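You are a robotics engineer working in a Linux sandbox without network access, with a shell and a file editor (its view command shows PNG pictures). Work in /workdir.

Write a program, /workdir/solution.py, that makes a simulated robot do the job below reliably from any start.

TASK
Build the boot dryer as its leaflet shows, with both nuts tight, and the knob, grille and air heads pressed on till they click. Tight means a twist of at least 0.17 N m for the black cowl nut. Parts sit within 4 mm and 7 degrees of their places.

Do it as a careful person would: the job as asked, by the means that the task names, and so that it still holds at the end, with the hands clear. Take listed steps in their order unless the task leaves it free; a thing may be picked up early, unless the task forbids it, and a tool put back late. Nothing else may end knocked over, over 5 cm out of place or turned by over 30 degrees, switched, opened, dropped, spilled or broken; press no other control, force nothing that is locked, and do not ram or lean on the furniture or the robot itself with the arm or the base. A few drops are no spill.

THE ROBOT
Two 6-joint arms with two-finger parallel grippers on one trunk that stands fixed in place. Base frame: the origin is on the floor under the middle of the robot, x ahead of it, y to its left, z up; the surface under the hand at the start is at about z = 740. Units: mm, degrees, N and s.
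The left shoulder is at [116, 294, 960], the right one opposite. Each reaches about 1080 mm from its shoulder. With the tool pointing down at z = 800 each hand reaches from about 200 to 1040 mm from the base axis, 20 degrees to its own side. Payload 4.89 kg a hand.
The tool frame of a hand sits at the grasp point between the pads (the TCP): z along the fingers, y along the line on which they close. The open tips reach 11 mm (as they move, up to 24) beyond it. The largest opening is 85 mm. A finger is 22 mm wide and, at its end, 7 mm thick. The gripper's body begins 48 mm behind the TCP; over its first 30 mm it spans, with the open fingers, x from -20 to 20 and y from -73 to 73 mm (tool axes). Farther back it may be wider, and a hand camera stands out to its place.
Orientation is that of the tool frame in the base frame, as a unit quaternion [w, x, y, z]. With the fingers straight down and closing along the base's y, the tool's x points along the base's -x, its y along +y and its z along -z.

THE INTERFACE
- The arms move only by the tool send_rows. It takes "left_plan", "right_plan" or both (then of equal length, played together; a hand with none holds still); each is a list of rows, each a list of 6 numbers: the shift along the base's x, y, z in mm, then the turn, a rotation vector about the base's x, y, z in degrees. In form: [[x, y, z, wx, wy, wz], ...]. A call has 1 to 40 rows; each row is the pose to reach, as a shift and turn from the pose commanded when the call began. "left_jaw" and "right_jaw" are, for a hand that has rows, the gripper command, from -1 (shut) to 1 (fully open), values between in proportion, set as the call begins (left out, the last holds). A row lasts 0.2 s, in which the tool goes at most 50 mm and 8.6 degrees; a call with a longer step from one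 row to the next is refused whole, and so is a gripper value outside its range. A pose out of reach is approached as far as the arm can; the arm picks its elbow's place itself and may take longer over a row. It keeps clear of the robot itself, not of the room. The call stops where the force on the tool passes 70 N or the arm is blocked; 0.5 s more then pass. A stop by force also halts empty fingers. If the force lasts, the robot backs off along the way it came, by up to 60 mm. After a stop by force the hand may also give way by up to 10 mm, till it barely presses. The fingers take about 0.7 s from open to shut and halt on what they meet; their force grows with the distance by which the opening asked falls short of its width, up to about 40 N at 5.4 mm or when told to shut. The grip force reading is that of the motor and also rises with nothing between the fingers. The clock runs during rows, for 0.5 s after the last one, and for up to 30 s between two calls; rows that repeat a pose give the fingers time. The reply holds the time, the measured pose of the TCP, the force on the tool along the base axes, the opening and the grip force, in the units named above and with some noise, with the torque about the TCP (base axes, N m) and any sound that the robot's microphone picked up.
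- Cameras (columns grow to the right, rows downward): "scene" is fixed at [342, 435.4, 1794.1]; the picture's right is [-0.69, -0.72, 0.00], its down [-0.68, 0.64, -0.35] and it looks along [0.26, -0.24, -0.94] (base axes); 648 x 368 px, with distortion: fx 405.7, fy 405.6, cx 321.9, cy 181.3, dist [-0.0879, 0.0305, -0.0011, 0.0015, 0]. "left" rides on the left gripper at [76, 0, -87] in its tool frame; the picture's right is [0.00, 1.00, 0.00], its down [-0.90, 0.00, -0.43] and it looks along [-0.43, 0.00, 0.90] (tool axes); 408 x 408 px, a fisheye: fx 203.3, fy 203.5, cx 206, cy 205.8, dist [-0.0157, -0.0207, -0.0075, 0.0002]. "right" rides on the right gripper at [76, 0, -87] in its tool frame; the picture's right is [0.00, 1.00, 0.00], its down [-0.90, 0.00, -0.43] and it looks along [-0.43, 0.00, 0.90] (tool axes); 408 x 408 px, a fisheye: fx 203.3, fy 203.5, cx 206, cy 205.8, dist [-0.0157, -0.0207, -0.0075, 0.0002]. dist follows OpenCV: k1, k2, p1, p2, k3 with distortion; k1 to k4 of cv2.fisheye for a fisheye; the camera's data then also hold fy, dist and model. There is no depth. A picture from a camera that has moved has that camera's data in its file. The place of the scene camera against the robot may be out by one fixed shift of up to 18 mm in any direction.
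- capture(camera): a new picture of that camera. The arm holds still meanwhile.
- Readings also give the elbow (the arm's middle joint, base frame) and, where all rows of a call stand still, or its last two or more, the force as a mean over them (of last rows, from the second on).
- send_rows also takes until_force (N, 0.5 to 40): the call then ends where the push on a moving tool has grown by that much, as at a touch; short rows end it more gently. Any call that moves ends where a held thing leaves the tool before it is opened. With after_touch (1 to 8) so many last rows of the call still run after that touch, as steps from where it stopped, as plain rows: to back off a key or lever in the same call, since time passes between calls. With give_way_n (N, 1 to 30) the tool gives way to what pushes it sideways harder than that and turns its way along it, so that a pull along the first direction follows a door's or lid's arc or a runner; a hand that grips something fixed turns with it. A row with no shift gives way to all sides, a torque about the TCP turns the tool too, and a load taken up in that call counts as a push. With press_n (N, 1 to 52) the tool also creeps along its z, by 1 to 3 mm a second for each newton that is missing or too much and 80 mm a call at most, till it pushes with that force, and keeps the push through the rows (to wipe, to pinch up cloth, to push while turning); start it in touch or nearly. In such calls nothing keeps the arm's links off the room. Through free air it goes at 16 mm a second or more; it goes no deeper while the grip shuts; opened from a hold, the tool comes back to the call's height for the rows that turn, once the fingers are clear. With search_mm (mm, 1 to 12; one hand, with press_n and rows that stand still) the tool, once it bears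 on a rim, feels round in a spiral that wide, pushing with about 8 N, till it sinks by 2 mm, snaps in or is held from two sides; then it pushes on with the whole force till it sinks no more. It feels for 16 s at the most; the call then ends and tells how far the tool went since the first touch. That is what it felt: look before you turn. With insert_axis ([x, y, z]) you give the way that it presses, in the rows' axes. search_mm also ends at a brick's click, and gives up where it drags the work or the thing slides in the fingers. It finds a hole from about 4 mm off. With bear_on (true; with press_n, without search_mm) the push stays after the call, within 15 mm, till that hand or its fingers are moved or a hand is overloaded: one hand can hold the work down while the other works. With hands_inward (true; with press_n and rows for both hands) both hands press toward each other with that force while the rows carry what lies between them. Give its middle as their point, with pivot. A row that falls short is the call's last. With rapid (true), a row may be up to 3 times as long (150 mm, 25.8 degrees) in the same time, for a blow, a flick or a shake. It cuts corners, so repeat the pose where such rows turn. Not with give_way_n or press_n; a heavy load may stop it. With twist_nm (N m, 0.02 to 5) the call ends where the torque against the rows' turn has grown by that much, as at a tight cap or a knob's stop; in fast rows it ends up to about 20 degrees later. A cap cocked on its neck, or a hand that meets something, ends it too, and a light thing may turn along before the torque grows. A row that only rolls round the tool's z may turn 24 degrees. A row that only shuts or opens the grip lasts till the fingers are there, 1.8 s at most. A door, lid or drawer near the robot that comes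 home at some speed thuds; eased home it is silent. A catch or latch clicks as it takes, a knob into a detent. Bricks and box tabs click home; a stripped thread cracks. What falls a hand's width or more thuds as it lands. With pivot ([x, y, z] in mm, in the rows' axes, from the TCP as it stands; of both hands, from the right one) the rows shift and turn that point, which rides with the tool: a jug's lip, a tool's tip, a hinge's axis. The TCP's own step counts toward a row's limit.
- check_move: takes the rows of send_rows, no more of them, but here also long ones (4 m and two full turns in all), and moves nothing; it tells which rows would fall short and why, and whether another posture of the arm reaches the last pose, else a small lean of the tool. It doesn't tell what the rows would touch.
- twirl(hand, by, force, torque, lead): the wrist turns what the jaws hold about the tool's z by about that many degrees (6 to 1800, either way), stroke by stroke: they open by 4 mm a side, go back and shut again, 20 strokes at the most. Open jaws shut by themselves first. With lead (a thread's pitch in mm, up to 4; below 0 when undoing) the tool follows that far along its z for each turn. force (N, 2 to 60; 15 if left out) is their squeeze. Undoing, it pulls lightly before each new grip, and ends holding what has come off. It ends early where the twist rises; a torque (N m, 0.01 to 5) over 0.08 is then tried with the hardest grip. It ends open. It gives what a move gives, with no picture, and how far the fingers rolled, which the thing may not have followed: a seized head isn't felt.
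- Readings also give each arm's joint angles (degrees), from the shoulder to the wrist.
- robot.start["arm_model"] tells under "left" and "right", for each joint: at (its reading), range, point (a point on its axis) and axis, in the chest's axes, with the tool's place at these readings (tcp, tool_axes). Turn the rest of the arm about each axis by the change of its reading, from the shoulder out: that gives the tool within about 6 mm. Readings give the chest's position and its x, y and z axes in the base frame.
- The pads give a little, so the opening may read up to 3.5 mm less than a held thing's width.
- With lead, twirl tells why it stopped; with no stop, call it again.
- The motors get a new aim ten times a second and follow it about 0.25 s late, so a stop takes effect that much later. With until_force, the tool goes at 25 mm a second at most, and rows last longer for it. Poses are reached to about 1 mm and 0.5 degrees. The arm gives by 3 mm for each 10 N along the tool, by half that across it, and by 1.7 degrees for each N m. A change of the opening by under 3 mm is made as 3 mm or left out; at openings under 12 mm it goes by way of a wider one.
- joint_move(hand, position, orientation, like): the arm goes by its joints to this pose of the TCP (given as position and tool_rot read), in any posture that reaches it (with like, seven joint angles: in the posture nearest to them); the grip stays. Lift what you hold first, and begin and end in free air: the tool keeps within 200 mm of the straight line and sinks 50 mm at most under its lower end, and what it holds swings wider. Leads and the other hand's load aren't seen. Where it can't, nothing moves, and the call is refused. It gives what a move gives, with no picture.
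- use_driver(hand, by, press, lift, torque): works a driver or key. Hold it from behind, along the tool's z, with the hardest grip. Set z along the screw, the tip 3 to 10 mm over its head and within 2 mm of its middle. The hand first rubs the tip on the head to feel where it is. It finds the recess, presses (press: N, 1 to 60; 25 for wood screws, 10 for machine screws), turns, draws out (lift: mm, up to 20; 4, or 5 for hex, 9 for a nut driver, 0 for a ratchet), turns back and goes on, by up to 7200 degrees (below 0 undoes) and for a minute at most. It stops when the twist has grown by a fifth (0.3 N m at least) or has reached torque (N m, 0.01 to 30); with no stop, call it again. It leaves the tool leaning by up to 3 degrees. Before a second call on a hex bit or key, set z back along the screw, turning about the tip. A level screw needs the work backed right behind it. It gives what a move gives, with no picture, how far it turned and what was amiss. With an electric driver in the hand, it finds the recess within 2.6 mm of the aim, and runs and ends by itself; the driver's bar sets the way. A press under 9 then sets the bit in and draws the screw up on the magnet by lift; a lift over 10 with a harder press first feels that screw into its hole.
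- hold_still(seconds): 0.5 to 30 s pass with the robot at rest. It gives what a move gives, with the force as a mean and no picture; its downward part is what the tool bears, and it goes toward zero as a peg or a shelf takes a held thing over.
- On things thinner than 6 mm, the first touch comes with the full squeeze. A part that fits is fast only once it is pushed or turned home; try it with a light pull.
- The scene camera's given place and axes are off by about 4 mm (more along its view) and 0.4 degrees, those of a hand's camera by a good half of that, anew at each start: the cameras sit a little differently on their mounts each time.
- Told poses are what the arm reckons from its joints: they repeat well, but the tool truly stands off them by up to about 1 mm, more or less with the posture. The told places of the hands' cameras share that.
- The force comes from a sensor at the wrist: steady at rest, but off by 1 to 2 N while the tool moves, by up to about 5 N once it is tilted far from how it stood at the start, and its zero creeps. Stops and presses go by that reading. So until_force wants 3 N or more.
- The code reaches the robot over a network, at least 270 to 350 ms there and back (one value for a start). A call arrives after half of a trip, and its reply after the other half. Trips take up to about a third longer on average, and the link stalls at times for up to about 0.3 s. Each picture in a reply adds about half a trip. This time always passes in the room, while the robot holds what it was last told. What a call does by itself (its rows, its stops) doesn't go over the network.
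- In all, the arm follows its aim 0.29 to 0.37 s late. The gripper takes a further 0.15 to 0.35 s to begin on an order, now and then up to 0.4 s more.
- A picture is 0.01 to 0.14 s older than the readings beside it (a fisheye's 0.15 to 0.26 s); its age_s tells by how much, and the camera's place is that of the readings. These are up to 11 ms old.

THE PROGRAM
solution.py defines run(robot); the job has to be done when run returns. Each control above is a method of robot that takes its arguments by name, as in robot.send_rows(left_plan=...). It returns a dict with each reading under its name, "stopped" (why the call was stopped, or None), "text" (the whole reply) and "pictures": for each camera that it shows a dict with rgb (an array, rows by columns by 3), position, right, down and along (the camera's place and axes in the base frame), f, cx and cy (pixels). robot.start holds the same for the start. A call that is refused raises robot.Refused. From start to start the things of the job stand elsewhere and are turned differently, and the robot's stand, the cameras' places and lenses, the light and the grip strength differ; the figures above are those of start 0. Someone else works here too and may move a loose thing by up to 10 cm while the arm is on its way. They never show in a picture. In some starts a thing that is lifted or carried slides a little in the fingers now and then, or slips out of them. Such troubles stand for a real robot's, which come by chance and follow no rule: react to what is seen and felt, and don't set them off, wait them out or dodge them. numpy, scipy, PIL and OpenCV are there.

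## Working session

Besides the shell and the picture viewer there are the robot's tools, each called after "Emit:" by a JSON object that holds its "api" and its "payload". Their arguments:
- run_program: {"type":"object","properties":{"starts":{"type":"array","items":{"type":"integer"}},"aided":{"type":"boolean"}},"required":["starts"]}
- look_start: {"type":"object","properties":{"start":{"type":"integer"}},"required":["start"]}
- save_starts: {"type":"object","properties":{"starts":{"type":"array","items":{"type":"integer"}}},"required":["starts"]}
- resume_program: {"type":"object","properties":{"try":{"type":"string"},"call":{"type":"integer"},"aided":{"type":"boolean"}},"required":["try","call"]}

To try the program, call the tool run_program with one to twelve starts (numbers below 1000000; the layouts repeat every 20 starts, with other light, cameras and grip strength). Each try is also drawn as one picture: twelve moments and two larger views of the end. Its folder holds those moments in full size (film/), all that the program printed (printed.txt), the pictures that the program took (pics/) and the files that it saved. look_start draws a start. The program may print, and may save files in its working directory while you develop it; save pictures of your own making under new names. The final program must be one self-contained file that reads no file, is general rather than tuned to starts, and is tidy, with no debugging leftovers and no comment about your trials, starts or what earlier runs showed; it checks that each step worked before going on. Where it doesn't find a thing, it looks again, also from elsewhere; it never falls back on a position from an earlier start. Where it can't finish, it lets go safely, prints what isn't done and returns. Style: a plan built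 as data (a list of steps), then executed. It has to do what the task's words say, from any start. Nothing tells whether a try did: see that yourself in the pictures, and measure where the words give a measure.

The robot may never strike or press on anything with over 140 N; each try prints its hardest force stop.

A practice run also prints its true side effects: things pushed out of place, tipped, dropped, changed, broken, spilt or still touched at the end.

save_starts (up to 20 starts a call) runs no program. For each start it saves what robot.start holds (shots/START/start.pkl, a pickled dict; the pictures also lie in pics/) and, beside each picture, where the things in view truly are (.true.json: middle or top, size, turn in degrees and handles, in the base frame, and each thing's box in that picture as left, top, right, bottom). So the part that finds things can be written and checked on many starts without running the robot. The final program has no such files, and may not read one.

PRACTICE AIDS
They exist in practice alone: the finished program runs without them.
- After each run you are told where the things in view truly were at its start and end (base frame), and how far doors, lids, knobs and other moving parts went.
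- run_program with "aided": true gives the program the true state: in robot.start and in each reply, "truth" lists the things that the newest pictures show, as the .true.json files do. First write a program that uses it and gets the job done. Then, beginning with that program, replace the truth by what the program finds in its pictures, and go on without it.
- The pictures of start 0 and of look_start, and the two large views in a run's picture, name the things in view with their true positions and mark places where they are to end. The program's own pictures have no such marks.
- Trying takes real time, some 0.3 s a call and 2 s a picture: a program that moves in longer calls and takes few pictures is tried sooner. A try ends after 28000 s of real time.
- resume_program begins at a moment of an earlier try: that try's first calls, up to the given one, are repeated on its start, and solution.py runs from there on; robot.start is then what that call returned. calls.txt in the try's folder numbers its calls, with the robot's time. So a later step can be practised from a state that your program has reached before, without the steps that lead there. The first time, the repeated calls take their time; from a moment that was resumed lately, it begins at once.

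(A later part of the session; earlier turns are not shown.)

```bash
cd /workdir && wc -l src/*.py && cat src/00_head.py src/10_geometry.py src/20_arm.py
```

```text
   12 src/00_head.py
  165 src/10_geometry.py
  164 src/20_arm.py
  135 src/30_view.py
  146 src/40_fit.py
   91 src/50_things.py
  156 src/60_bench.py
  869 total
import math
from dataclasses import dataclass, field
from functools import lru_cache

import cv2
import numpy as np
from scipy import ndimage
from scipy.spatial.transform import Rotation

TABLE = 740.0


# ------------------------------------------------------------------ geometry

UP = np.array([0.0, 0.0, 1.0])
DOWN = np.diag([-1.0, 1.0, -1.0])


def rot(degrees):
    return cv2.Rodrigues(np.radians(np.asarray(degrees, float)))[0]


def rotvec(matrix):
    return Rotation.from_matrix(matrix).as_rotvec(degrees=True)


def spin(yaw):
    return rot([0, 0, yaw])


def unit(v):
    return v / (np.linalg.norm(v, axis=-1, keepdims=True) + 1e-12)


def wrap(angle, period=360.0):
    return (angle + period / 2) % period - period / 2


def lean_to(axis):
    """The shortest turn that takes the vertical to this axis, as a rotation vector."""
    side = np.cross(UP, axis)
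    if np.linalg.norm(side) < 1e-9:
        return np.array([0.0 if axis[2] > 0 else 180.0, 0, 0])
    return unit(side) * math.degrees(math.atan2(np.linalg.norm(side), axis[2]))


def pose(position, yaw=0.0, tilt=0.0):
    """A hand's pose: place, yaw and lean. The tilt is about the line on which the fingers close."""
    return np.array([*position, yaw, *(tilt * spin(yaw)[:2, 1])], float)


def attitude(p):
    return rot([p[4], p[5], 0]) @ spin(p[3]) @ DOWN


def pose_of(position, matrix, yaw_near):
    lean = lean_to(-matrix[:, 2])
    flat = rot(-lean) @ matrix @ DOWN
    yaw = math.degrees(math.atan2(flat[1, 0], flat[0, 0]))
    return np.array([*position, yaw_near + wrap(yaw - yaw_near), lean[0], lean[1]])


def raised(p, by):
    return p + np.array([0, 0, by, 0, 0, 0])


def at_height(p, z):
    return raised(p, z - p[2])


def between(a, b, step, turn):
    """Evenly spaced poses after a, up to and including b."""
    d = b - a
    swing = np.linalg.norm(d[3:])
    n = max(1, math.ceil(np.linalg.norm(d[:3]) / step), math.ceil(swing / turn))
    return [a + d * k / n for k in range(1, n + 1)]


@dataclass
class Frame:
    """Where a rigid thing is: its origin and its axes (as columns)."""
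    origin: np.ndarray
    axes: np.ndarray = field(default_factory=lambda: np.eye(3))

    def out(self, points):
        return np.asarray(points, float) @ self.axes.T + self.origin

    def into(self, points):
        return (np.asarray(points, float) - self.origin) @ self.axes

    def __matmul__(self, other):
        return Frame(self.out(other.origin), self.axes @ other.axes)

    def inverse(self):
        return Frame(-self.origin @ self.axes, self.axes.T)

    def nudged(self, step):
        return Frame(self.origin + step[:3], rot(step[3:6]) @ self.axes)

    @property
    def yaw(self):
        return math.degrees(math.atan2(self.axes[1, 0], self.axes[0, 0]))

    @property
    def tilt(self):
        return math.degrees(math.acos(np.clip(self.axes[2, 2], -1, 1)))


def standing(x, y, z=TABLE, yaw=0.0):
    return Frame(np.array([x, y, z], float), spin(yaw))


def tool_frame(p):
    return Frame(p[:3].copy(), attitude(p))


@dataclass
class Solid:
    """A box between two corners of a frame or, if round, the cylinder within that box."""
    frame: Frame
    low: tuple
    high: tuple
    round: bool = False

    def __post_init__(self):
        self.middle = self.frame.out((np.array(self.high) + self.low) / 2)
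        self.size = math.dist(self.high, self.low) / 2

    def distance(self, points):
        half = (np.array(self.high) - self.low) / 2
        q = np.abs(self.frame.into(points) - self.low - half)
        if self.round:
            d = np.stack([np.hypot(q[..., 0], q[..., 1]) - half[0], q[..., 2] - half[2]], -1)
        else:
            d = q - half
        return np.linalg.norm(np.maximum(d, 0), axis=-1) + np.minimum(d.max(-1), 0)

    def hides(self, eye, points):
        """Which points lie behind this solid, as seen from the eye."""
        start = self.frame.into(eye)
        way = self.frame.into(points) - start + 1e-9
        a, b = (self.low - start) / way, (self.high - start) / way
        enter, leave = np.minimum(a, b), np.maximum(a, b)
        if self.round:
            o = start[:2] - (np.array(self.high[:2]) + self.low[:2]) / 2
            radius = (self.high[0] - self.low[0]) / 2
            w2, ow = (way[..., :2] ** 2).sum(-1), way[..., :2] @ o
            root = np.sqrt(np.maximum(ow ** 2 - w2 * (o @ o - radius ** 2), 0))
            enter[..., 0], leave[..., 0] = (-ow - root) / w2, (-ow + root) / w2
        enter, leave = enter.max(-1), leave.min(-1)
        return (enter < leave) & (enter < 1) & (leave > 0)


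def in_the_way(solids, eye, point, radius):
    """The solids that may hide some of a ball from the eye."""
    ray = point - eye
    return [s for s in solids if math.dist(s.middle, eye + ray * min(1, max(0, (s.middle - eye) @ ray / (ray @ ray))))
            < s.size + radius]


def post(frame, radius, bottom, top, at=(0, 0)):
    return Solid(frame, (at[0] - radius, at[1] - radius, bottom), (at[0] + radius, at[1] + radius, top), True)


def clearance(balls, solids):
    """The least distance between any ball (x, y, z, radius) and any solid."""
    return min(((s.distance(balls[:, :3]) - balls[:, 3]).min() for s in solids), default=1e3)


def chain(a, b, radius, count):
    return [[*p, radius] for p in np.linspace(a, b, count)]


def placed(frame, balls):
    return np.c_[frame.out(balls[:, :3]), balls[:, 3]]


# ------------------------------------------------------------------ the robot

def tip_reach(gap):
    """How far the finger tips reach beyond the TCP at this opening."""
    return math.sqrt(57.15 ** 2 - (gap / 2 - 4.9) ** 2) - 33.2


@lru_cache(maxsize=None)
def hand_balls(gap):
    """The gripper with its camera as balls in the tool frame."""
    half, tip = gap / 2, tip_reach(gap)
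    balls = [[0, 0, -100, 43], [0, 0, -140, 41], [0, 0, -180, 41], [81, 0, -101, 20], [55, 0, -116, 11]]
    balls += [[-45, y, z, 18] for y in (-8, 8) for z in (-97, -113)]
    balls += [[0, y, -70, 21] for y in (-15, 0, 15)]
    knee = np.array([np.interp(gap, (0, 40, 85), v) for v in ((55, 61, 62), (-66, -76, -89))])
    for s in (-1, 1):
        for x in (-10, 0, 10):
            balls += [[x, s * (half + y), tip - 1, 1] for y in (1, 6)]
            balls += chain((0.7 * x, s * (half + 9.5), tip - 10), (0.7 * x, s * (half + 9.5), tip - 40), 4.5, 5)
        for x in (-7, 7):
            balls += chain((x, s * (half + 12), tip - 44), (x, s * (half + 26), tip - 49), 7.5, 3)
            balls += chain((0.6 * x, s * (half + 26), tip - 54), (0.6 * x, s * knee[0], knee[1]), 8, 6)
            balls += chain((1.8 * x, s * (half + 8), tip - 48), (1.8 * x, s * 14, -77), 8, 5)
        balls += chain((0, s * knee[0], knee[1]), (0, s * 35, -84), 11, 3)
    return np.array(balls, float)


def hand_solids(frame, gap):
    """The fingers and the palm as far as they block the hand camera's view."""
    half, tip = gap / 2, tip_reach(gap)
    return [Solid(frame, (-14, half - 2, -40), (14, half + 16, tip + 3)),
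            Solid(frame, (-14, -half - 16, -40), (14, 2 - half, tip + 3)),
            Solid(frame, (-22, half - 2, -200), (22, 80, tip - 35)),
            Solid(frame, (-22, -80, -200), (22, 2 - half, tip - 35)),
            Solid(frame, (-24, -80, -200), (24, 80, -46))]


class Trouble(Exception):
    """A step did not go as planned."""


class Arm:
    """One arm: its readings, its kinematics and its moves."""

    def __init__(self, robot, side):
        self.robot, self.side = robot, side
        start = robot.start
        model = start["arm_model"][side]
        chest = Frame(np.array(start["chest position"], float), np.array(start["chest axes"], float).T)
        self.joints = [i for i, axis in enumerate(model["axis"]) if np.linalg.norm(axis) > 0.5]
        self.zero = np.array(model["at"], float)[self.joints]
        self.limits = np.array(model["range"], float)[self.joints].T
        self.pivots = chest.out(np.array(model["point"])[self.joints])
        self.shafts = unit(np.array(model["axis"], float)[self.joints]) @ chest.axes.T
        self.tool = chest @ Frame(np.array(model["tcp"], float), np.array(model["tool_axes"], float).T)
        self.mount = np.zeros(6)
        self.zero_yaw = pose_of(self.tool.origin, self.tool.axes, 0.0)[3]
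        self.heard = ""
        self.load = None
        self.note(start)
        self.home = self.pose.copy()

    def note(self, reply):
        w, x, y, z = reply[self.side + "_tool_rot"]
        matrix = Rotation.from_quat([x, y, z, w]).as_matrix()
        self.angles = np.array(reply[self.side + "_joint angles"], float)[self.joints]
        turned = (self.angles - self.zero)[[0, 5]] @ self.shafts[[0, 5], 2]
        self.pose = pose_of(reply[self.side + "_position"], matrix, self.zero_yaw + turned)
        self.gap = reply[self.side + "_finger_gap"]
        self.force = np.array(reply[self.side + "_wrist_force"], float)
        self.moment = np.array(reply[self.side + "_moment"], float)
        self.stopped = reply["stopped"]
        self.heard += str(reply.get("heard", ""))
        self.reply = reply

    def forward(self, angles):
        """The tool's frame, and each joint's pivot and shaft, at these joint angles."""
        link, pivots, shafts = Frame(np.zeros(3)), [], []
        for pivot, shaft, angle in zip(self.pivots, self.shafts, angles - self.zero):
            pivots.append(link.out(pivot))
            shafts.append(link.axes @ shaft)
            turn = rot(shaft * angle)
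            link = link @ Frame(pivot - turn @ pivot, turn)
        return link @ self.tool, np.array(pivots), np.array(shafts)

    def solve(self, p, angles=None):
        """The joint angles for a pose, a little inside their ranges; None if there are none."""
        goal = tool_frame(p)
        if angles is None:
            a, b = (v[:2] - self.pivots[0, :2] for v in (self.tool.origin, goal.origin))
            swing = wrap(math.degrees(math.atan2(b[1], b[0]) - math.atan2(a[1], a[0])))
            angles = self.zero.copy()
            angles[0] += swing * self.shafts[0, 2]
            angles[5] += (p[3] - self.zero_yaw - swing) * self.shafts[5, 2]
        low, high = self.limits[0] + (3, 3, 10, 3, 3, 3), self.limits[1] - 3
        for _ in range(25):
            angles = np.clip(angles, low, high)
            tool, pivots, shafts = self.forward(angles)
            error = np.r_[goal.origin - tool.origin, 200 * cv2.Rodrigues(goal.axes @ tool.axes.T)[0].ravel()]
            if np.linalg.norm(error) < 1:
                return angles
            rates = np.r_[np.cross(shafts, tool.origin - pivots).T, 200 * shafts.T]
            step = np.degrees(np.linalg.solve(rates.T @ rates + 100 * np.eye(6), rates.T @ error))
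            angles = angles + step * min(1, 25 / np.abs(step).max())
        return None

    def link_balls(self, angles):
        """Elbow, forearm and wrist as balls."""
        tool, pivots, _ = self.forward(angles)
        elbow, wrist, knuckle = pivots[2:5]
        outward = unit(wrist - knuckle)
        hub = tool.out([0, 0, -242])
        return np.array(chain(elbow, elbow - 130 * outward, 60, 3) + chain(elbow, wrist, 42, 8)
                        + chain(wrist + 20 * outward, knuckle, 42, 4) + chain(knuckle, hub, 44, 3)
                        + chain(tool.out([0, 0, -262]), tool.out([0, 0, -215]), 44, 2))

    def rows(self, poses):
        back = attitude(self.pose).T
        rows, last = [], np.zeros(3)
        for p in poses:
            turn = rotvec(attitude(p) @ back)
            other = turn - 360 * unit(turn)
            last = other if np.linalg.norm(other - last) < np.linalg.norm(turn - last) else turn
            rows.append([float(v) for v in (*(p[:3] - self.pose[:3]), *last)])
        return rows

    def reaches(self, *waypoints):
        """Asks the robot whether it can go this way without meeting itself or its limits."""
        poses = []
        for a, b in zip((self.pose, *waypoints), waypoints):
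            poses += between(a, b, 200, 45)
        reply = self.robot.check_move(**{self.side + "_plan": self.rows(poses)})
        return "would fall short" not in reply["text"]

    def move(self, *waypoints, gap=None, step=42.0, settle=1, **options):
        """Goes through the waypoints in straight lines; tells whether it got to the last."""
        poses = []
        for a, b in zip((self.pose, *waypoints), waypoints):
            poses += between(a, b, step, 7.5) + [b]
        poses = poses[:-1] + poses[-1:] * settle
        if gap is not None:
            options[self.side + "_jaw"] = float(np.clip(gap / 42.5 - 1, -1, 1))
        while poses:
            batch, poses = poses[:36], poses[36:]
            rows = self.rows(batch + batch[-1:] * bool(poses))
            self.note(self.robot.send_rows(**{self.side + "_plan": rows}, **options))
            miss = self.pose - batch[-1]
            if self.stopped or np.linalg.norm(miss[:3]) > 6 or np.linalg.norm(miss[3:]) > 4:
                return False
            if poses and np.linalg.norm(miss[:3]) > 1:
                poses = between(self.pose, poses[0], step, 7.5) + poses[1:]
        return True

    def grip(self, gap):
        """Opens or shuts the fingers on the spot."""
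        self.note(self.robot.send_rows(**{self.side + "_plan": [[0.0] * 6],
                                          self.side + "_jaw": float(np.clip(gap / 42.5 - 1, -1, 1))}))

    def lower(self, z, force, step=2.0):
        """Goes straight down to this height; tells whether a push of that force ended it."""
        self.move(at_height(self.pose, z), step=step, until_force=force)
        return bool(self.stopped)
```

```bash
cd /workdir && cat src/30_view.py src/40_fit.py
```

```text
# ------------------------------------------------------------------ pictures

GAMMA = 2.2


class View:
    """One picture of a hand camera, scaled so that the table is white (1, 1, 1)."""

    def __init__(self, picture, arm):
        self.arm, self.gap = arm, arm.gap
        self.tool = tool_frame(arm.pose)
        u, _, vt = np.linalg.svd(np.array([picture[k] for k in ("right", "down", "along")], float).T)
        self.told = Frame(np.array(picture["position"], float), u @ vt)
        self.focus = np.array([picture["f"], picture["fy"]], float)
        self.middle = np.array([picture["cx"], picture["cy"]], float)
        self.dist = np.array(picture["dist"], float)
        self.blinds = hand_solids(self.tool, arm.gap)
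        rgb = np.asarray(picture["rgb"], np.float32)
        self.size = np.array(rgb.shape[1::-1])
        least = rgb.min(2)
        low, high = np.percentile(least[least > 8], (75, 95))
        self.rgb = rgb / np.median(rgb[(least >= low) & (least <= high)], 0)
        self.maps = {}

    def camera(self, mount=None):
        mount = self.arm.mount if mount is None else mount
        return self.told @ Frame(mount[:3], rot(mount[3:]))

    @property
    def eye(self):
        return self.told.out(self.arm.mount[:3])

    def project(self, points, mount=None):
        q = self.camera(mount).into(points)
        r = np.hypot(q[..., 0], q[..., 1]) + 1e-9
        angle = np.minimum(np.arctan2(r, q[..., 2]), 1.3)
        a2, k = angle * angle, self.dist
        bent = angle * (1 + a2 * (k[0] + a2 * (k[1] + a2 * (k[2] + a2 * k[3]))))
        return q[..., :2] * (bent / r)[..., None] * self.focus + self.middle

    def shows(self, points, pixels, blinds=()):
        """Which points are in the picture and hidden neither by the hand nor by the given solids."""
        seen = np.linalg.norm(pixels - self.middle, axis=-1) < self.size.max() / 2 - 9
        for solid in (*self.blinds, *blinds):
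            seen &= ~solid.hides(self.eye, points)
        return seen

    def map(self, name):
        if name not in self.maps:
            self.maps[name] = np.ascontiguousarray(MAPS[name](self), np.float32)
        return self.maps[name]

    def sample(self, name, pixels):
        image = self.map(name)
        flat = pixels.reshape(-1, 2).astype(np.float32)
        rows = np.pad(flat, ((0, 1024 - len(flat) % 1024), (0, 0))).reshape(-1, 1024, 2)
        values = cv2.remap(image, rows, None, cv2.INTER_LINEAR, borderMode=cv2.BORDER_REPLICATE)
        return values.reshape(-1, *image.shape[2:])[:len(flat)].reshape(pixels.shape[:-1] + image.shape[2:])


def blur(image, sigma):
    return cv2.GaussianBlur(image, (0, 0), sigma)


def ramp(x, zero, one):
    return np.clip((x - zero) / (one - zero), 0, 1)


def tinted(view, hue, spread):
    hsv = view.map("hsv")
    return (ramp(np.abs(wrap(hsv[..., 0] - hue)), spread + 6, spread)
            * ramp(hsv[..., 1], 0.2, 0.36) * ramp(hsv[..., 2], 0.1, 0.18))


def slotted(view):
    slots = cv2.morphologyEx(view.map("light"), cv2.MORPH_BLACKHAT, np.ones((5, 5), np.uint8))
    return ramp(blur(slots, 1.5), 0.012, 0.045) * ramp(view.map("hsv")[..., 1], 0.3, 0.2)


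MAPS = {
    "smooth": lambda v: blur(v.rgb ** GAMMA, 0.6) ** (1 / GAMMA),
    "light": lambda v: v.map("smooth").mean(2),
    "hsv": lambda v: cv2.cvtColor(v.map("smooth"), cv2.COLOR_RGB2HSV),
    "dark": lambda v: ramp(v.map("light"), 0.68, 0.42),
    "black": lambda v: v.map("dark") * ramp(np.ptp(v.map("smooth"), axis=2), 0.16, 0.08),
    "red": lambda v: tinted(v, 0, 9),
    "orange": lambda v: tinted(v, 23, 10),
    "green": lambda v: tinted(v, 128, 25),
    "blue": lambda v: tinted(v, 215, 15),
    "slotted": slotted,
    "marked": lambda v: np.maximum(v.map("dark"), ramp(v.map("hsv")[..., 1], 0.15, 0.3)),
}


def mosaic(views, name, xs, ys, z, unseen=0.0, blinds=()):
    """The mean of a map over all views, on a level grid."""
    points = np.stack(np.meshgrid(xs, ys, [z], indexing="ij"), -1)[:, :, 0]
    total, weight = np.full(points.shape[:2], 1e-3 * unseen), np.full(points.shape[:2], 1e-3)
    for view in views:
        pixels = view.project(points)
        w = view.shows(points, pixels, blinds) * (300 / np.linalg.norm(points - view.eye, axis=-1)) ** 2
        total += w * view.sample(name, pixels)
        weight += w
    return total / weight


def find_pattern(views, dark, light, xs, ys, yaws):
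    """Where on the table a pattern of dark and light points fits best: its frame and contrast."""
    cell = xs[1] - xs[0]
    points = np.r_[dark, light]
    weights = np.r_[np.full(len(dark), 1 / len(dark)), np.full(len(light), -1 / len(light))]
    rim = int(np.hypot(points[:, 0], points[:, 1]).max() / cell) + 2
    wide = [a[0] + cell * np.arange(-rim, len(a) + rim) for a in (xs, ys)]
    layers = {z: mosaic(views, "dark", *wide, TABLE + z, 0.5) for z in set(points[:, 2])}
    best = (None, -1.0)
    for yaw in yaws:
        score = np.zeros((len(xs), len(ys)))
        cells = np.round((points @ spin(yaw).T)[:, :2] / cell).astype(int) + rim
        for (i, j), z, weight in zip(cells, points[:, 2], weights):
            score += weight * layers[z][i:i + len(xs), j:j + len(ys)]
        i, j = np.unravel_index(score.argmax(), score.shape)
        if score[i, j] > best[1]:
            best = (standing(xs[i], ys[j], TABLE, yaw), score[i, j])
    return best


def grid(xs, ys, z):
    return np.array([(x, y, z) for x in xs for y in ys], float)


def border(x, y, z, count):
    xs, ys = np.linspace(-x, x, count), np.linspace(-y, y, 2 * count)
    return np.r_[grid((-x, x), ys, z), grid(xs, (-y, y), z)]


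# ------------------------------------------------------------------ fitting shapes to pictures

LIGHT, RED, GREEN, BLUE = np.array([[1, 1, 1], [3, -3, 0], [-3, 3, 0], [-3, 0, 3]]) / 3
SHADE, ORANGE, EITHER = -LIGHT, -BLUE, LIGHT.copy()
MOUNT_SLACK = np.array([3, 3, 3, 0.3, 0.3, 0.3])


@dataclass
class Line:
    """The outline of a convex set of points: an edge with more of a tone inside, or a stripe of that tone."""
    points: np.ndarray
    tone: np.ndarray
    look: str = None
    faces: object = None
    stripe: bool = False
    unless: tuple = ()
    weight: float = 1.0

    def trace(self, view, frame, blinds):
        """The visible samples of the line: in the thing's frame, in the picture, and their outward normals."""
        eye = frame.into(view.eye)
        rays = self.points - eye
        q = rays @ rot(lean_to(unit(rays.mean(0))))
        flat = view.focus[0] * q[:, :2] / np.maximum(q[:, 2:], 1)
        loop = cv2.convexHull(flat.astype(np.float32), returnPoints=False).ravel()
        loop = np.r_[loop, loop[0]]
        run = np.r_[0, np.cumsum(np.linalg.norm(np.diff(flat[loop], axis=0), axis=1))]
        at = np.linspace(0, run[-1], int(np.clip(run[-1] / 2.5, 12, 120)), endpoint=False)
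        at = (at + np.array([[0], [-1], [1]])) % run[-1]
        points = np.stack([np.interp(at, run, c) for c in self.points[loop].T], -1)
        pixels = view.project(frame.out(points))
        normals = unit(pixels[2] - pixels[1])[:, ::-1] * (1, -1)
        points, pixels = points[0], pixels[0]
        middle = points.mean(0)
        blinds = in_the_way(blinds, view.eye, frame.out(middle), np.linalg.norm(points - middle, axis=1).max())
        seen = view.shows(frame.out(points), pixels, blinds)
        if self.faces is not None:
            seen &= (self.faces(points) * unit(eye - points)).sum(1) > 0.15
        for solid in self.unless:
            seen &= ~solid.hides(eye, 2 * points - eye)
        return points[seen], pixels[seen], normals[seen], seen.mean()

    def search(self, view, pixels, normals, reach):
        """How far out along each normal the line shows best, and how strongly."""
        steps = np.arange(-reach - 3, reach + 3.1, 0.5)
        colours = view.sample("smooth", pixels[:, None] + steps[:, None] * normals[:, None])
        tones = colours @ self.tone
        if self.stripe:
            answer = tones[:, 4:-4] - (tones[:, :-8] + tones[:, 8:]) / 2
        else:
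            answer = tones[:, 2:-6] - tones[:, 6:-2]
        if self.tone is EITHER:
            answer = np.abs(answer)
        peaks = answer[:, 2:-2] * ((answer[:, 2:-2] >= answer[:, 1:-3]) & (answer[:, 2:-2] >= answer[:, 3:-1]))
        best = (peaks * (1 - 0.4 * (steps[6:-6] / reach) ** 2)).argmax(1)
        rows, near = np.arange(len(pixels))[:, None], best[:, None] + np.arange(13)
        if self.stripe:
            profile = tones[rows, near][:, 3:-3]
            profile = profile - profile.min(1, keepdims=True)
        else:
            light = colours[rows, near] ** GAMMA
            profile = ((light[:, 2:-4] - light[:, 4:-2]) * (light[:, 3] - light[:, 9])[:, None]).sum(2)
        crest = np.maximum(profile - 0.6 * profile.max(1, keepdims=True), 0) + 1e-12
        return (crest * steps[near[:, 3:-3]]).sum(1) / crest.sum(1), np.maximum(peaks[rows[:, 0], best], 0)


def upward(points):
    return UP


def downward(points):
    return -UP


def sideways(points):
    return unit(points * (1, 1, 0))


def ring(radius, z, at=(0, 0)):
    angles = np.linspace(0, 2 * np.pi, 48, endpoint=False)
    return np.c_[at[0] + radius * np.cos(angles), at[1] + radius * np.sin(angles), np.full(48, z)]


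def lathe(*profile):
    return np.concatenate([ring(*p) for p in profile])


def sightings(views, lines, frame, reach, blinds):
    """For each view and line: the samples, where the picture shows them, their normals and their weights."""
    for view in views:
        for line in lines:
            points, pixels, normals, _ = line.trace(view, frame, blinds)
            if len(points):
                offsets, strength = line.search(view, pixels, normals, reach)
                weights = line.weight * ramp(strength, 0.015, 0.08)
                yield view, points, pixels + offsets[:, None] * normals, normals, weights


def fit(views, lines, frame, slack, reaches=(5, 3, 2, 1.5), blinds=(), axes=np.eye(3), learner=None):
    """Shifts and turns a thing, by about the slack along and about the axes, till its lines meet the pictures.

    The mount of the learner's camera is fitted along with it.
    """
    start, mount = frame, learner.mount if learner else np.zeros(6)
    slack = np.r_[slack, MOUNT_SLACK * bool(learner)]
    free = np.flatnonzero(slack)
    state = np.r_[np.zeros(6), mount]

    def moved(x):
        return start.nudged(np.r_[axes @ x[:3], axes @ x[3:6]])

    def misses(x, seen):
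        return np.concatenate([((view.project(moved(x).out(points), x[6:] if view.arm is learner else None)
                                 - found) * normals).sum(1) for view, points, found, normals, _ in seen])

    for reach in reaches:
        seen = list(sightings(views, lines, moved(state), reach, blinds))
        if not seen:
            break
        miss, weights = misses(state, seen), np.concatenate([s[4] for s in seen])
        rates = np.stack([misses(state + 0.1 * np.eye(12)[k], seen) - miss for k in free], 1) / 0.1
        pull, step = slack[free] ** -2.0, np.zeros(len(free))
        for scale in reach * np.array([2, 1, 0.5, 0.3, 0.2, 0.2]):
            w = weights / (1 + ((miss + rates @ step) / scale) ** 2)
            step = -np.linalg.solve(rates.T * w @ rates + np.diag(pull), rates.T @ (w * miss) + pull * state[free])
        state[free] += step
        if learner:
            learner.mount = state[6:].copy()
    return moved(state)


def match(views, lines, frame, blinds=(), reach=1.5):
    """How well the pictures bear out a thing in this frame, from 0 to 1, and how much of it they show."""
    good = shown = 1e-6
    for view in views:
        nearness = min(1, 300 / np.linalg.norm(frame.origin - view.eye)) ** 2
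        for line in lines:
            _, pixels, normals, share = line.trace(view, frame, blinds)
            if len(pixels):
                offsets, strength = line.search(view, pixels, normals, reach + 1)
                marks = ramp(strength, 0.015, 0.06) * ramp(np.abs(offsets), 1.2 * reach, 0.5 * reach)
                if line.look:
                    marks *= view.sample(line.look, pixels - 2.5 * normals)
                good += nearness * share * line.weight * marks.mean()
                shown += nearness * share * line.weight
    return good / (shown + 0.02), shown / sum(line.weight for line in lines)
```

```bash
cd /workdir && cat src/50_things.py src/60_bench.py
```

```text
# ------------------------------------------------------------------ the dryer

DECK = 55.0
SOCKETS = [(44.8, y) for y in (-110.8, -36.9, 36.9, 110.8)]
SHAFT, SPINDLE = (-39.8, -111.8), (-39.9, 35.2)
STUDS = [(-39.9, -29.8), (-39.9, 100.2)]
HERE = Frame(np.zeros(3))

BASE_LINES = [
    Line(np.concatenate([ring(3, 52.5, p) for p in grid((-76.6, 76.6), (-141.5, 141.5), 0)]), SHADE,
         unless=tuple(post(HERE, 22, DECK, 84, p) for p in SOCKETS)),
    Line(ring(8.9, 57.7, SHAFT), LIGHT), Line(ring(5.9, 57.7, SPINDLE), LIGHT),
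    *(Line(ring(16, 82.3, p), SHADE, weight=0.4) for p in SOCKETS)]


def block(x, y, bottom, top):
    return np.r_[grid((-x, x), (-y, y), bottom), grid((-x, x), (-y, y), top)]


@dataclass(eq=False)
class Kind:
    """A kind of part. Its frame stands in the middle of its foot; tips is where the finger tips go."""
    name: str
    count: int
    radius: float
    height: float
    tips: float
    look: str
    patch: float
    lines: list
    arms: float = 0.0


def tube(name, height):
    return Kind(name, 2, 15, height, height - 28, "black", 11,
                [Line(ring(12.4, height), SHADE, "black", upward),
                 Line(ring(15, height - 21.7), ORANGE, None, sideways, True),
                 Line(lathe((14.9, 0), (14.9, height)), EITHER, weight=0.4)])


KNOB = Kind("heat knob", 1, 14, 18, 5, "red", 13,
            [Line(lathe((12.6, 0), (13.9, 1.5), (13.9, 16.5), (13.2, 18)), RED, "red")])
WHEEL = Kind("fan wheel", 1, 19, 14, 3, "slotted", 17,
             [Line(ring(3.3, 14), SHADE, None, upward), Line(ring(7.2, 14), LIGHT, "slotted", upward),
              Line(ring(18.7, 0), EITHER, "slotted", sideways)])
COWL = Kind("fan cowl", 1, 29, 34, 13, "blue", 28,
            [Line(lathe((24.7, 0), (28.9, 21), (28.9, 24.8), (24.9, 34)), BLUE, "blue",
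                  unless=(Solid(HERE, (-79, -12, 0), (79, 12, 7)),)),
             Line(block(77.7, 10.7, 0, 6.5), BLUE, "blue", unless=(post(HERE, 30, 0, 34),)),
             Line(ring(21.1, 34), SHADE, None, upward, weight=0.3)], arms=78)
NUT = Kind("cowl nut", 2, 12.5, 14, 3, "black", 11,
           [Line(ring(3.2, 14), SHADE, "black", upward),
            Line(lathe((6, 0), (12.3, 5.2), (12.3, 14)), EITHER, "black")])
FILTER = Kind("dust filter", 1, 20.5, 16, 8, "green", 19, [Line(lathe((20.2, 0), (20.2, 16)), GREEN, "green")])
GRILLE = Kind("fan grille", 1, 29, 18, 5, "slotted", 24,
              [*(Line(ring(r, 18), SHADE, None, upward, True, weight=w) for r, w in ((7.7, 0.4), (13.6, 0.7), (20.1, 1.5))),
               Line(lathe((28.7, 0), (28.7, 18)), EITHER, weight=0.4)])
CARTRIDGE = Kind("cedar cartridge", 4, 10, 42, 32, "orange", 9,
                 [Line(lathe((9.6, 0), (10, 1.5), (10, 40.5), (9.3, 42)), ORANGE, "orange")])
SHORT_TUBE, LONG_TUBE = tube("short air tube", 90), tube("long air tube", 140)
HEAD = Kind("air head", 4, 19.5, 44, 8, "orange", 17,
            [Line(lathe((19.1, 0), (19.4, 4), (19.4, 29), (17.6, 36.5), (12.6, 42), (5.2, 43.8)), ORANGE, "orange")])
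KINDS = [LONG_TUBE, SHORT_TUBE, HEAD, CARTRIDGE, COWL, FILTER, KNOB, WHEEL, GRILLE, NUT]

SHEET = Frame(np.zeros(3), rot([0, -58, 0]))
LEAFLET_DARK = SHEET.out(np.r_[grid((28, 50), np.linspace(-180, -72, 6), 0), grid((40,), (10, 25, 40), 0)])
LEAFLET_LIGHT = SHEET.out(np.r_[grid((10,), np.linspace(-180, -72, 4), 0), grid((28, 50, 75), (-197, -50, -25, 80), 0)])
LEAFLET_LINES = [Line(SHEET.out(grid((19, 87), (-188, -64), 0)), SHADE)]


@dataclass(eq=False)
class Part:
    kind: Kind
    frame: Frame
    seated: bool = False

    @property
    def middle(self):
        return self.frame.out([0, 0, self.kind.height / 2])

    def solids(self):
        kind = self.kind
        bar = [Solid(self.frame, (-kind.arms, -11, 0), (kind.arms, 11, 6.5))] if kind.arms else []
        return [post(self.frame, kind.radius, 0, kind.height), *bar]

    def balls(self):
        kind = self.kind
        points = lathe(*((kind.radius, z) for z in np.linspace(0, kind.height, 4)))[::4]
        if kind.arms:
            points = np.r_[points, grid(np.linspace(-kind.arms, kind.arms, 11), (-11, 11), 0)]
        return placed(self.frame, np.c_[points, np.zeros(len(points))])
# ------------------------------------------------------------------ what is known of the table

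CELL = 4.0


def disc(radius):
    n = int(radius + 1)
    weights = np.clip(radius + 0.5 - np.hypot(*np.mgrid[-n:n + 1, -n:n + 1]), 0, 1)
    return weights / weights.sum()


def blobs(layer, radius, count):
    """The cells round which a layer is high within this radius and low beyond it, the clearest first."""
    inner, outer = (cv2.filter2D(layer, -1, disc(r)) for r in (radius, radius + 4))
    share = (radius / (radius + 4)) ** 2
    score = inner - 0.7 * (outer - share * inner) / (1 - share)
    cells = np.argwhere((score == ndimage.maximum_filter(score, 5)) & (score > 0.2))
    return cells[np.argsort(-score[tuple(cells.T)])][:count]


def nearest(views, point, blinds, count=5):
    """The closest views that show this point."""
    point = point[None]
    showing = [v for v in views if v.shows(point, v.project(point), in_the_way(blinds, v.eye, point[0], 0))[0]]
    return sorted(showing, key=lambda v: math.dist(v.eye, point[0]))[:count]


def find_base(views, around, span):
    dark = np.r_[border(70, 135, DECK, 6), grid((-20, 20), np.linspace(-100, 100, 6), DECK)]
    xs, ys = (c + np.arange(-span, span, CELL) for c in around[:2])
    frame, contrast = find_pattern(views, dark, border(92, 157, DECK, 8), xs, ys, range(-45, 46, 3))
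    return frame if contrast > 0.4 else None


class Bench:
    """The table with its edges and walls, the things that stay where they are, and the kit's parts."""

    def __init__(self, base):
        self.base = base
        self.xs = self.ys = None
        self.walls, self.leaflet, self.clutter, self.parts = [], [], [], []

    def base_solids(self):
        return [Solid(self.base, (-80, -145, 0), (80, 145, DECK)),
                *(post(self.base, 20.5, DECK, 83, p) for p in SOCKETS),
                *(post(self.base, 3.5, DECK, 77, p) for p in (SHAFT, SPINDLE, *STUDS))]

    def blinds(self, *but):
        return self.base_solids() + self.leaflet + [s for p in self.parts if p not in but for s in p.solids()]

    def solids(self, *but):
        return self.blinds(*but) + self.clutter

    def loose(self, kind=None):
        return [p for p in self.parts if not p.seated and kind in (None, p.kind)]

    def missing(self, kind):
        return kind.count - sum(p.kind is kind for p in self.parts)

    def measure_base(self, views, learner):
        """Places the base exactly, and with it the learner's camera on its mount."""
        base = find_base(views, self.base.origin, 60) or self.base
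        base = fit(views, BASE_LINES[:1], base, (20, 20, 0, 0, 0, 5), (10, 6, 4))
        self.base = fit(views, BASE_LINES, base, (20, 20, 1, 0, 0, 5), (4, 3, 2, 1.5, 1.5), learner=learner)
        if match(views, BASE_LINES[:1], self.base)[0] < 0.5:
            raise Trouble("the base is not seen clearly")

    def measure_room(self, views):
        """Finds the leaflet, the table's front edge and the walls at its back and left."""
        x, y = self.base.origin[:2]
        frame, contrast = find_pattern(views, LEAFLET_DARK.round(), LEAFLET_LIGHT.round(), x + np.arange(90, 400, CELL),
                                       y + np.arange(-300, 300, CELL), range(-30, 31, 2))
        if contrast < 0.55:
            raise Trouble("the leaflet is not seen clearly")
        frame = fit(views, LEAFLET_LINES, frame, (20, 20, 0, 0, 0, 5), blinds=self.base_solids())
        self.leaflet = [Solid(frame @ SHEET, (-3, -214, -170), (325, 214, 2))]
        xs, ys = x + np.arange(-500, 560, CELL), y + np.arange(-540, 640, CELL)
        light = mosaic(views, "light", xs, ys, TABLE, blinds=self.blinds())
        light = np.ma.masked_less(light, 0.05)
        along = np.ma.median(light[:, ys < y + 380], 1).filled(1)
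        across = np.ma.median(light[np.abs(xs - x) < 240], 0).filled(1)
        front = xs[np.argmax(np.gradient(along) * (xs < x - 100))]
        back = xs[np.argmax((ndimage.grey_closing(along, 15) - along) * (xs > frame.origin[0] + 190))] - 10
        left = ys[np.argmax((ndimage.grey_closing(across, 9) - across) * (ys > y + 200))]
        self.xs, self.ys = xs[(xs > front) & (xs < back)], ys[ys < left]
        self.walls = [Solid(HERE, (back, -2000, 0), (3000, 2000, 3000)), Solid(HERE, (-1000, left, 0), (3000, 3000, 3000)),
                      Solid(HERE, (x + 100, -2000, 0), (3000, ys[0], TABLE + 290))]

    def measure_clutter(self, views):
        """Marks whatever else lies on the table as low obstacles."""
        blinds = self.blinds()
        marked = mosaic(views, "marked", self.xs, self.ys, TABLE + 12, blinds=blinds) > 0.6
        points = np.stack(np.meshgrid(self.xs, self.ys, [TABLE + 12], indexing="ij"), -1)[:, :, 0]
        for solid in blinds + self.walls:
            marked &= solid.distance(points) > 22
        labels, _ = ndimage.label(ndimage.binary_opening(marked, np.ones((3, 3))))
        self.clutter = [Solid(HERE, (self.xs[i.start] - 6, self.ys[j.start] - 6, TABLE),
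                              (self.xs[i.stop - 1] + 6, self.ys[j.stop - 1] + 6, TABLE + 32))
                        for i, j in ndimage.find_objects(labels)]

    def measure(self, part, views, reaches=(3, 2, 1.5)):
        """Fits a part as it rests: its new frame, how well that matches, and how much of it is shown."""
        kind, blinds = part.kind, self.blinds(part)
        views = nearest(views, part.middle, ())
        slack = (8, 8, 0, 0, 0, 8 * bool(kind.arms or part.frame.tilt > 8))
        frame = fit(views, kind.lines, part.frame, slack, reaches, blinds)
        return (frame, *match(views, kind.lines, frame, blinds))

    def overlaps(self, part):
        points = placed(part.frame, np.array(chain((0, 0, 3), (0, 0, part.kind.height - 3), 0, 4)))
        return clearance(points, self.blinds()) < min(3, part.kind.radius / 2)

    def find(self, kind, views):
        """Looks for the missing parts of a kind, standing on the table."""
        blinds = self.blinds()
        layer = mosaic(views, kind.look, self.xs, self.ys, TABLE + kind.height - 3 * (kind is HEAD), blinds=blinds)
        found = []
        for i, j in blobs(layer, kind.patch / CELL, self.missing(kind) + 6):
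            frames = [standing(self.xs[i], self.ys[j], TABLE, yaw) for yaw in range(0, 180, 12 if kind.arms else 180)]
            close = nearest(views, frames[0].out([0, 0, kind.height + 2]), blinds)
            part = Part(kind, max(frames, key=lambda f: match(close[:2], kind.lines, f, blinds, 4)[0]))
            part.frame, score, shown = self.measure(part, close)
            if score > 0.55 and shown > 0.15:
                found.append((score, part))
        for _, part in sorted(found, key=lambda f: -f[0]):
            if self.missing(kind) and not self.overlaps(part):
                self.parts.append(part)

    def update(self, views):
        """Follows the loose parts that the views show, forgets those that are gone and looks for the missing."""
        for part in self.loose():
            frame, score, shown = self.measure(part, views)
            if shown > 0.3 and score < 0.35:
                self.parts.remove(part)
            elif shown > 0.3 and score > 0.55:
                part.frame = frame
        for kind in KINDS:
            if self.missing(kind):
                self.find(kind, views)
        return not any(self.missing(kind) for kind in KINDS)

    def room(self, arm, poses, gap, margin, but=(), hold=None):
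        """By how much the arm, with what it holds, clears the walls and, beyond a margin, all things in these poses."""
        hand = hand_balls(round(gap))
        if hold:
            hand = np.r_[hand, hold.balls()]
        balls, angles = [], None
        for p in poses:
            angles = arm.solve(p, angles)
            if angles is None:
                return -1e3
            balls += [placed(tool_frame(p), hand), arm.link_balls(angles) + (0, 0, 0, 6)]
        balls = np.concatenate(balls)
        if (balls[:, 2] - balls[:, 3]).min() < TABLE + 1:
            return -1e3
        return min(clearance(balls, self.solids(*but)) - margin, clearance(balls, self.walls))
```

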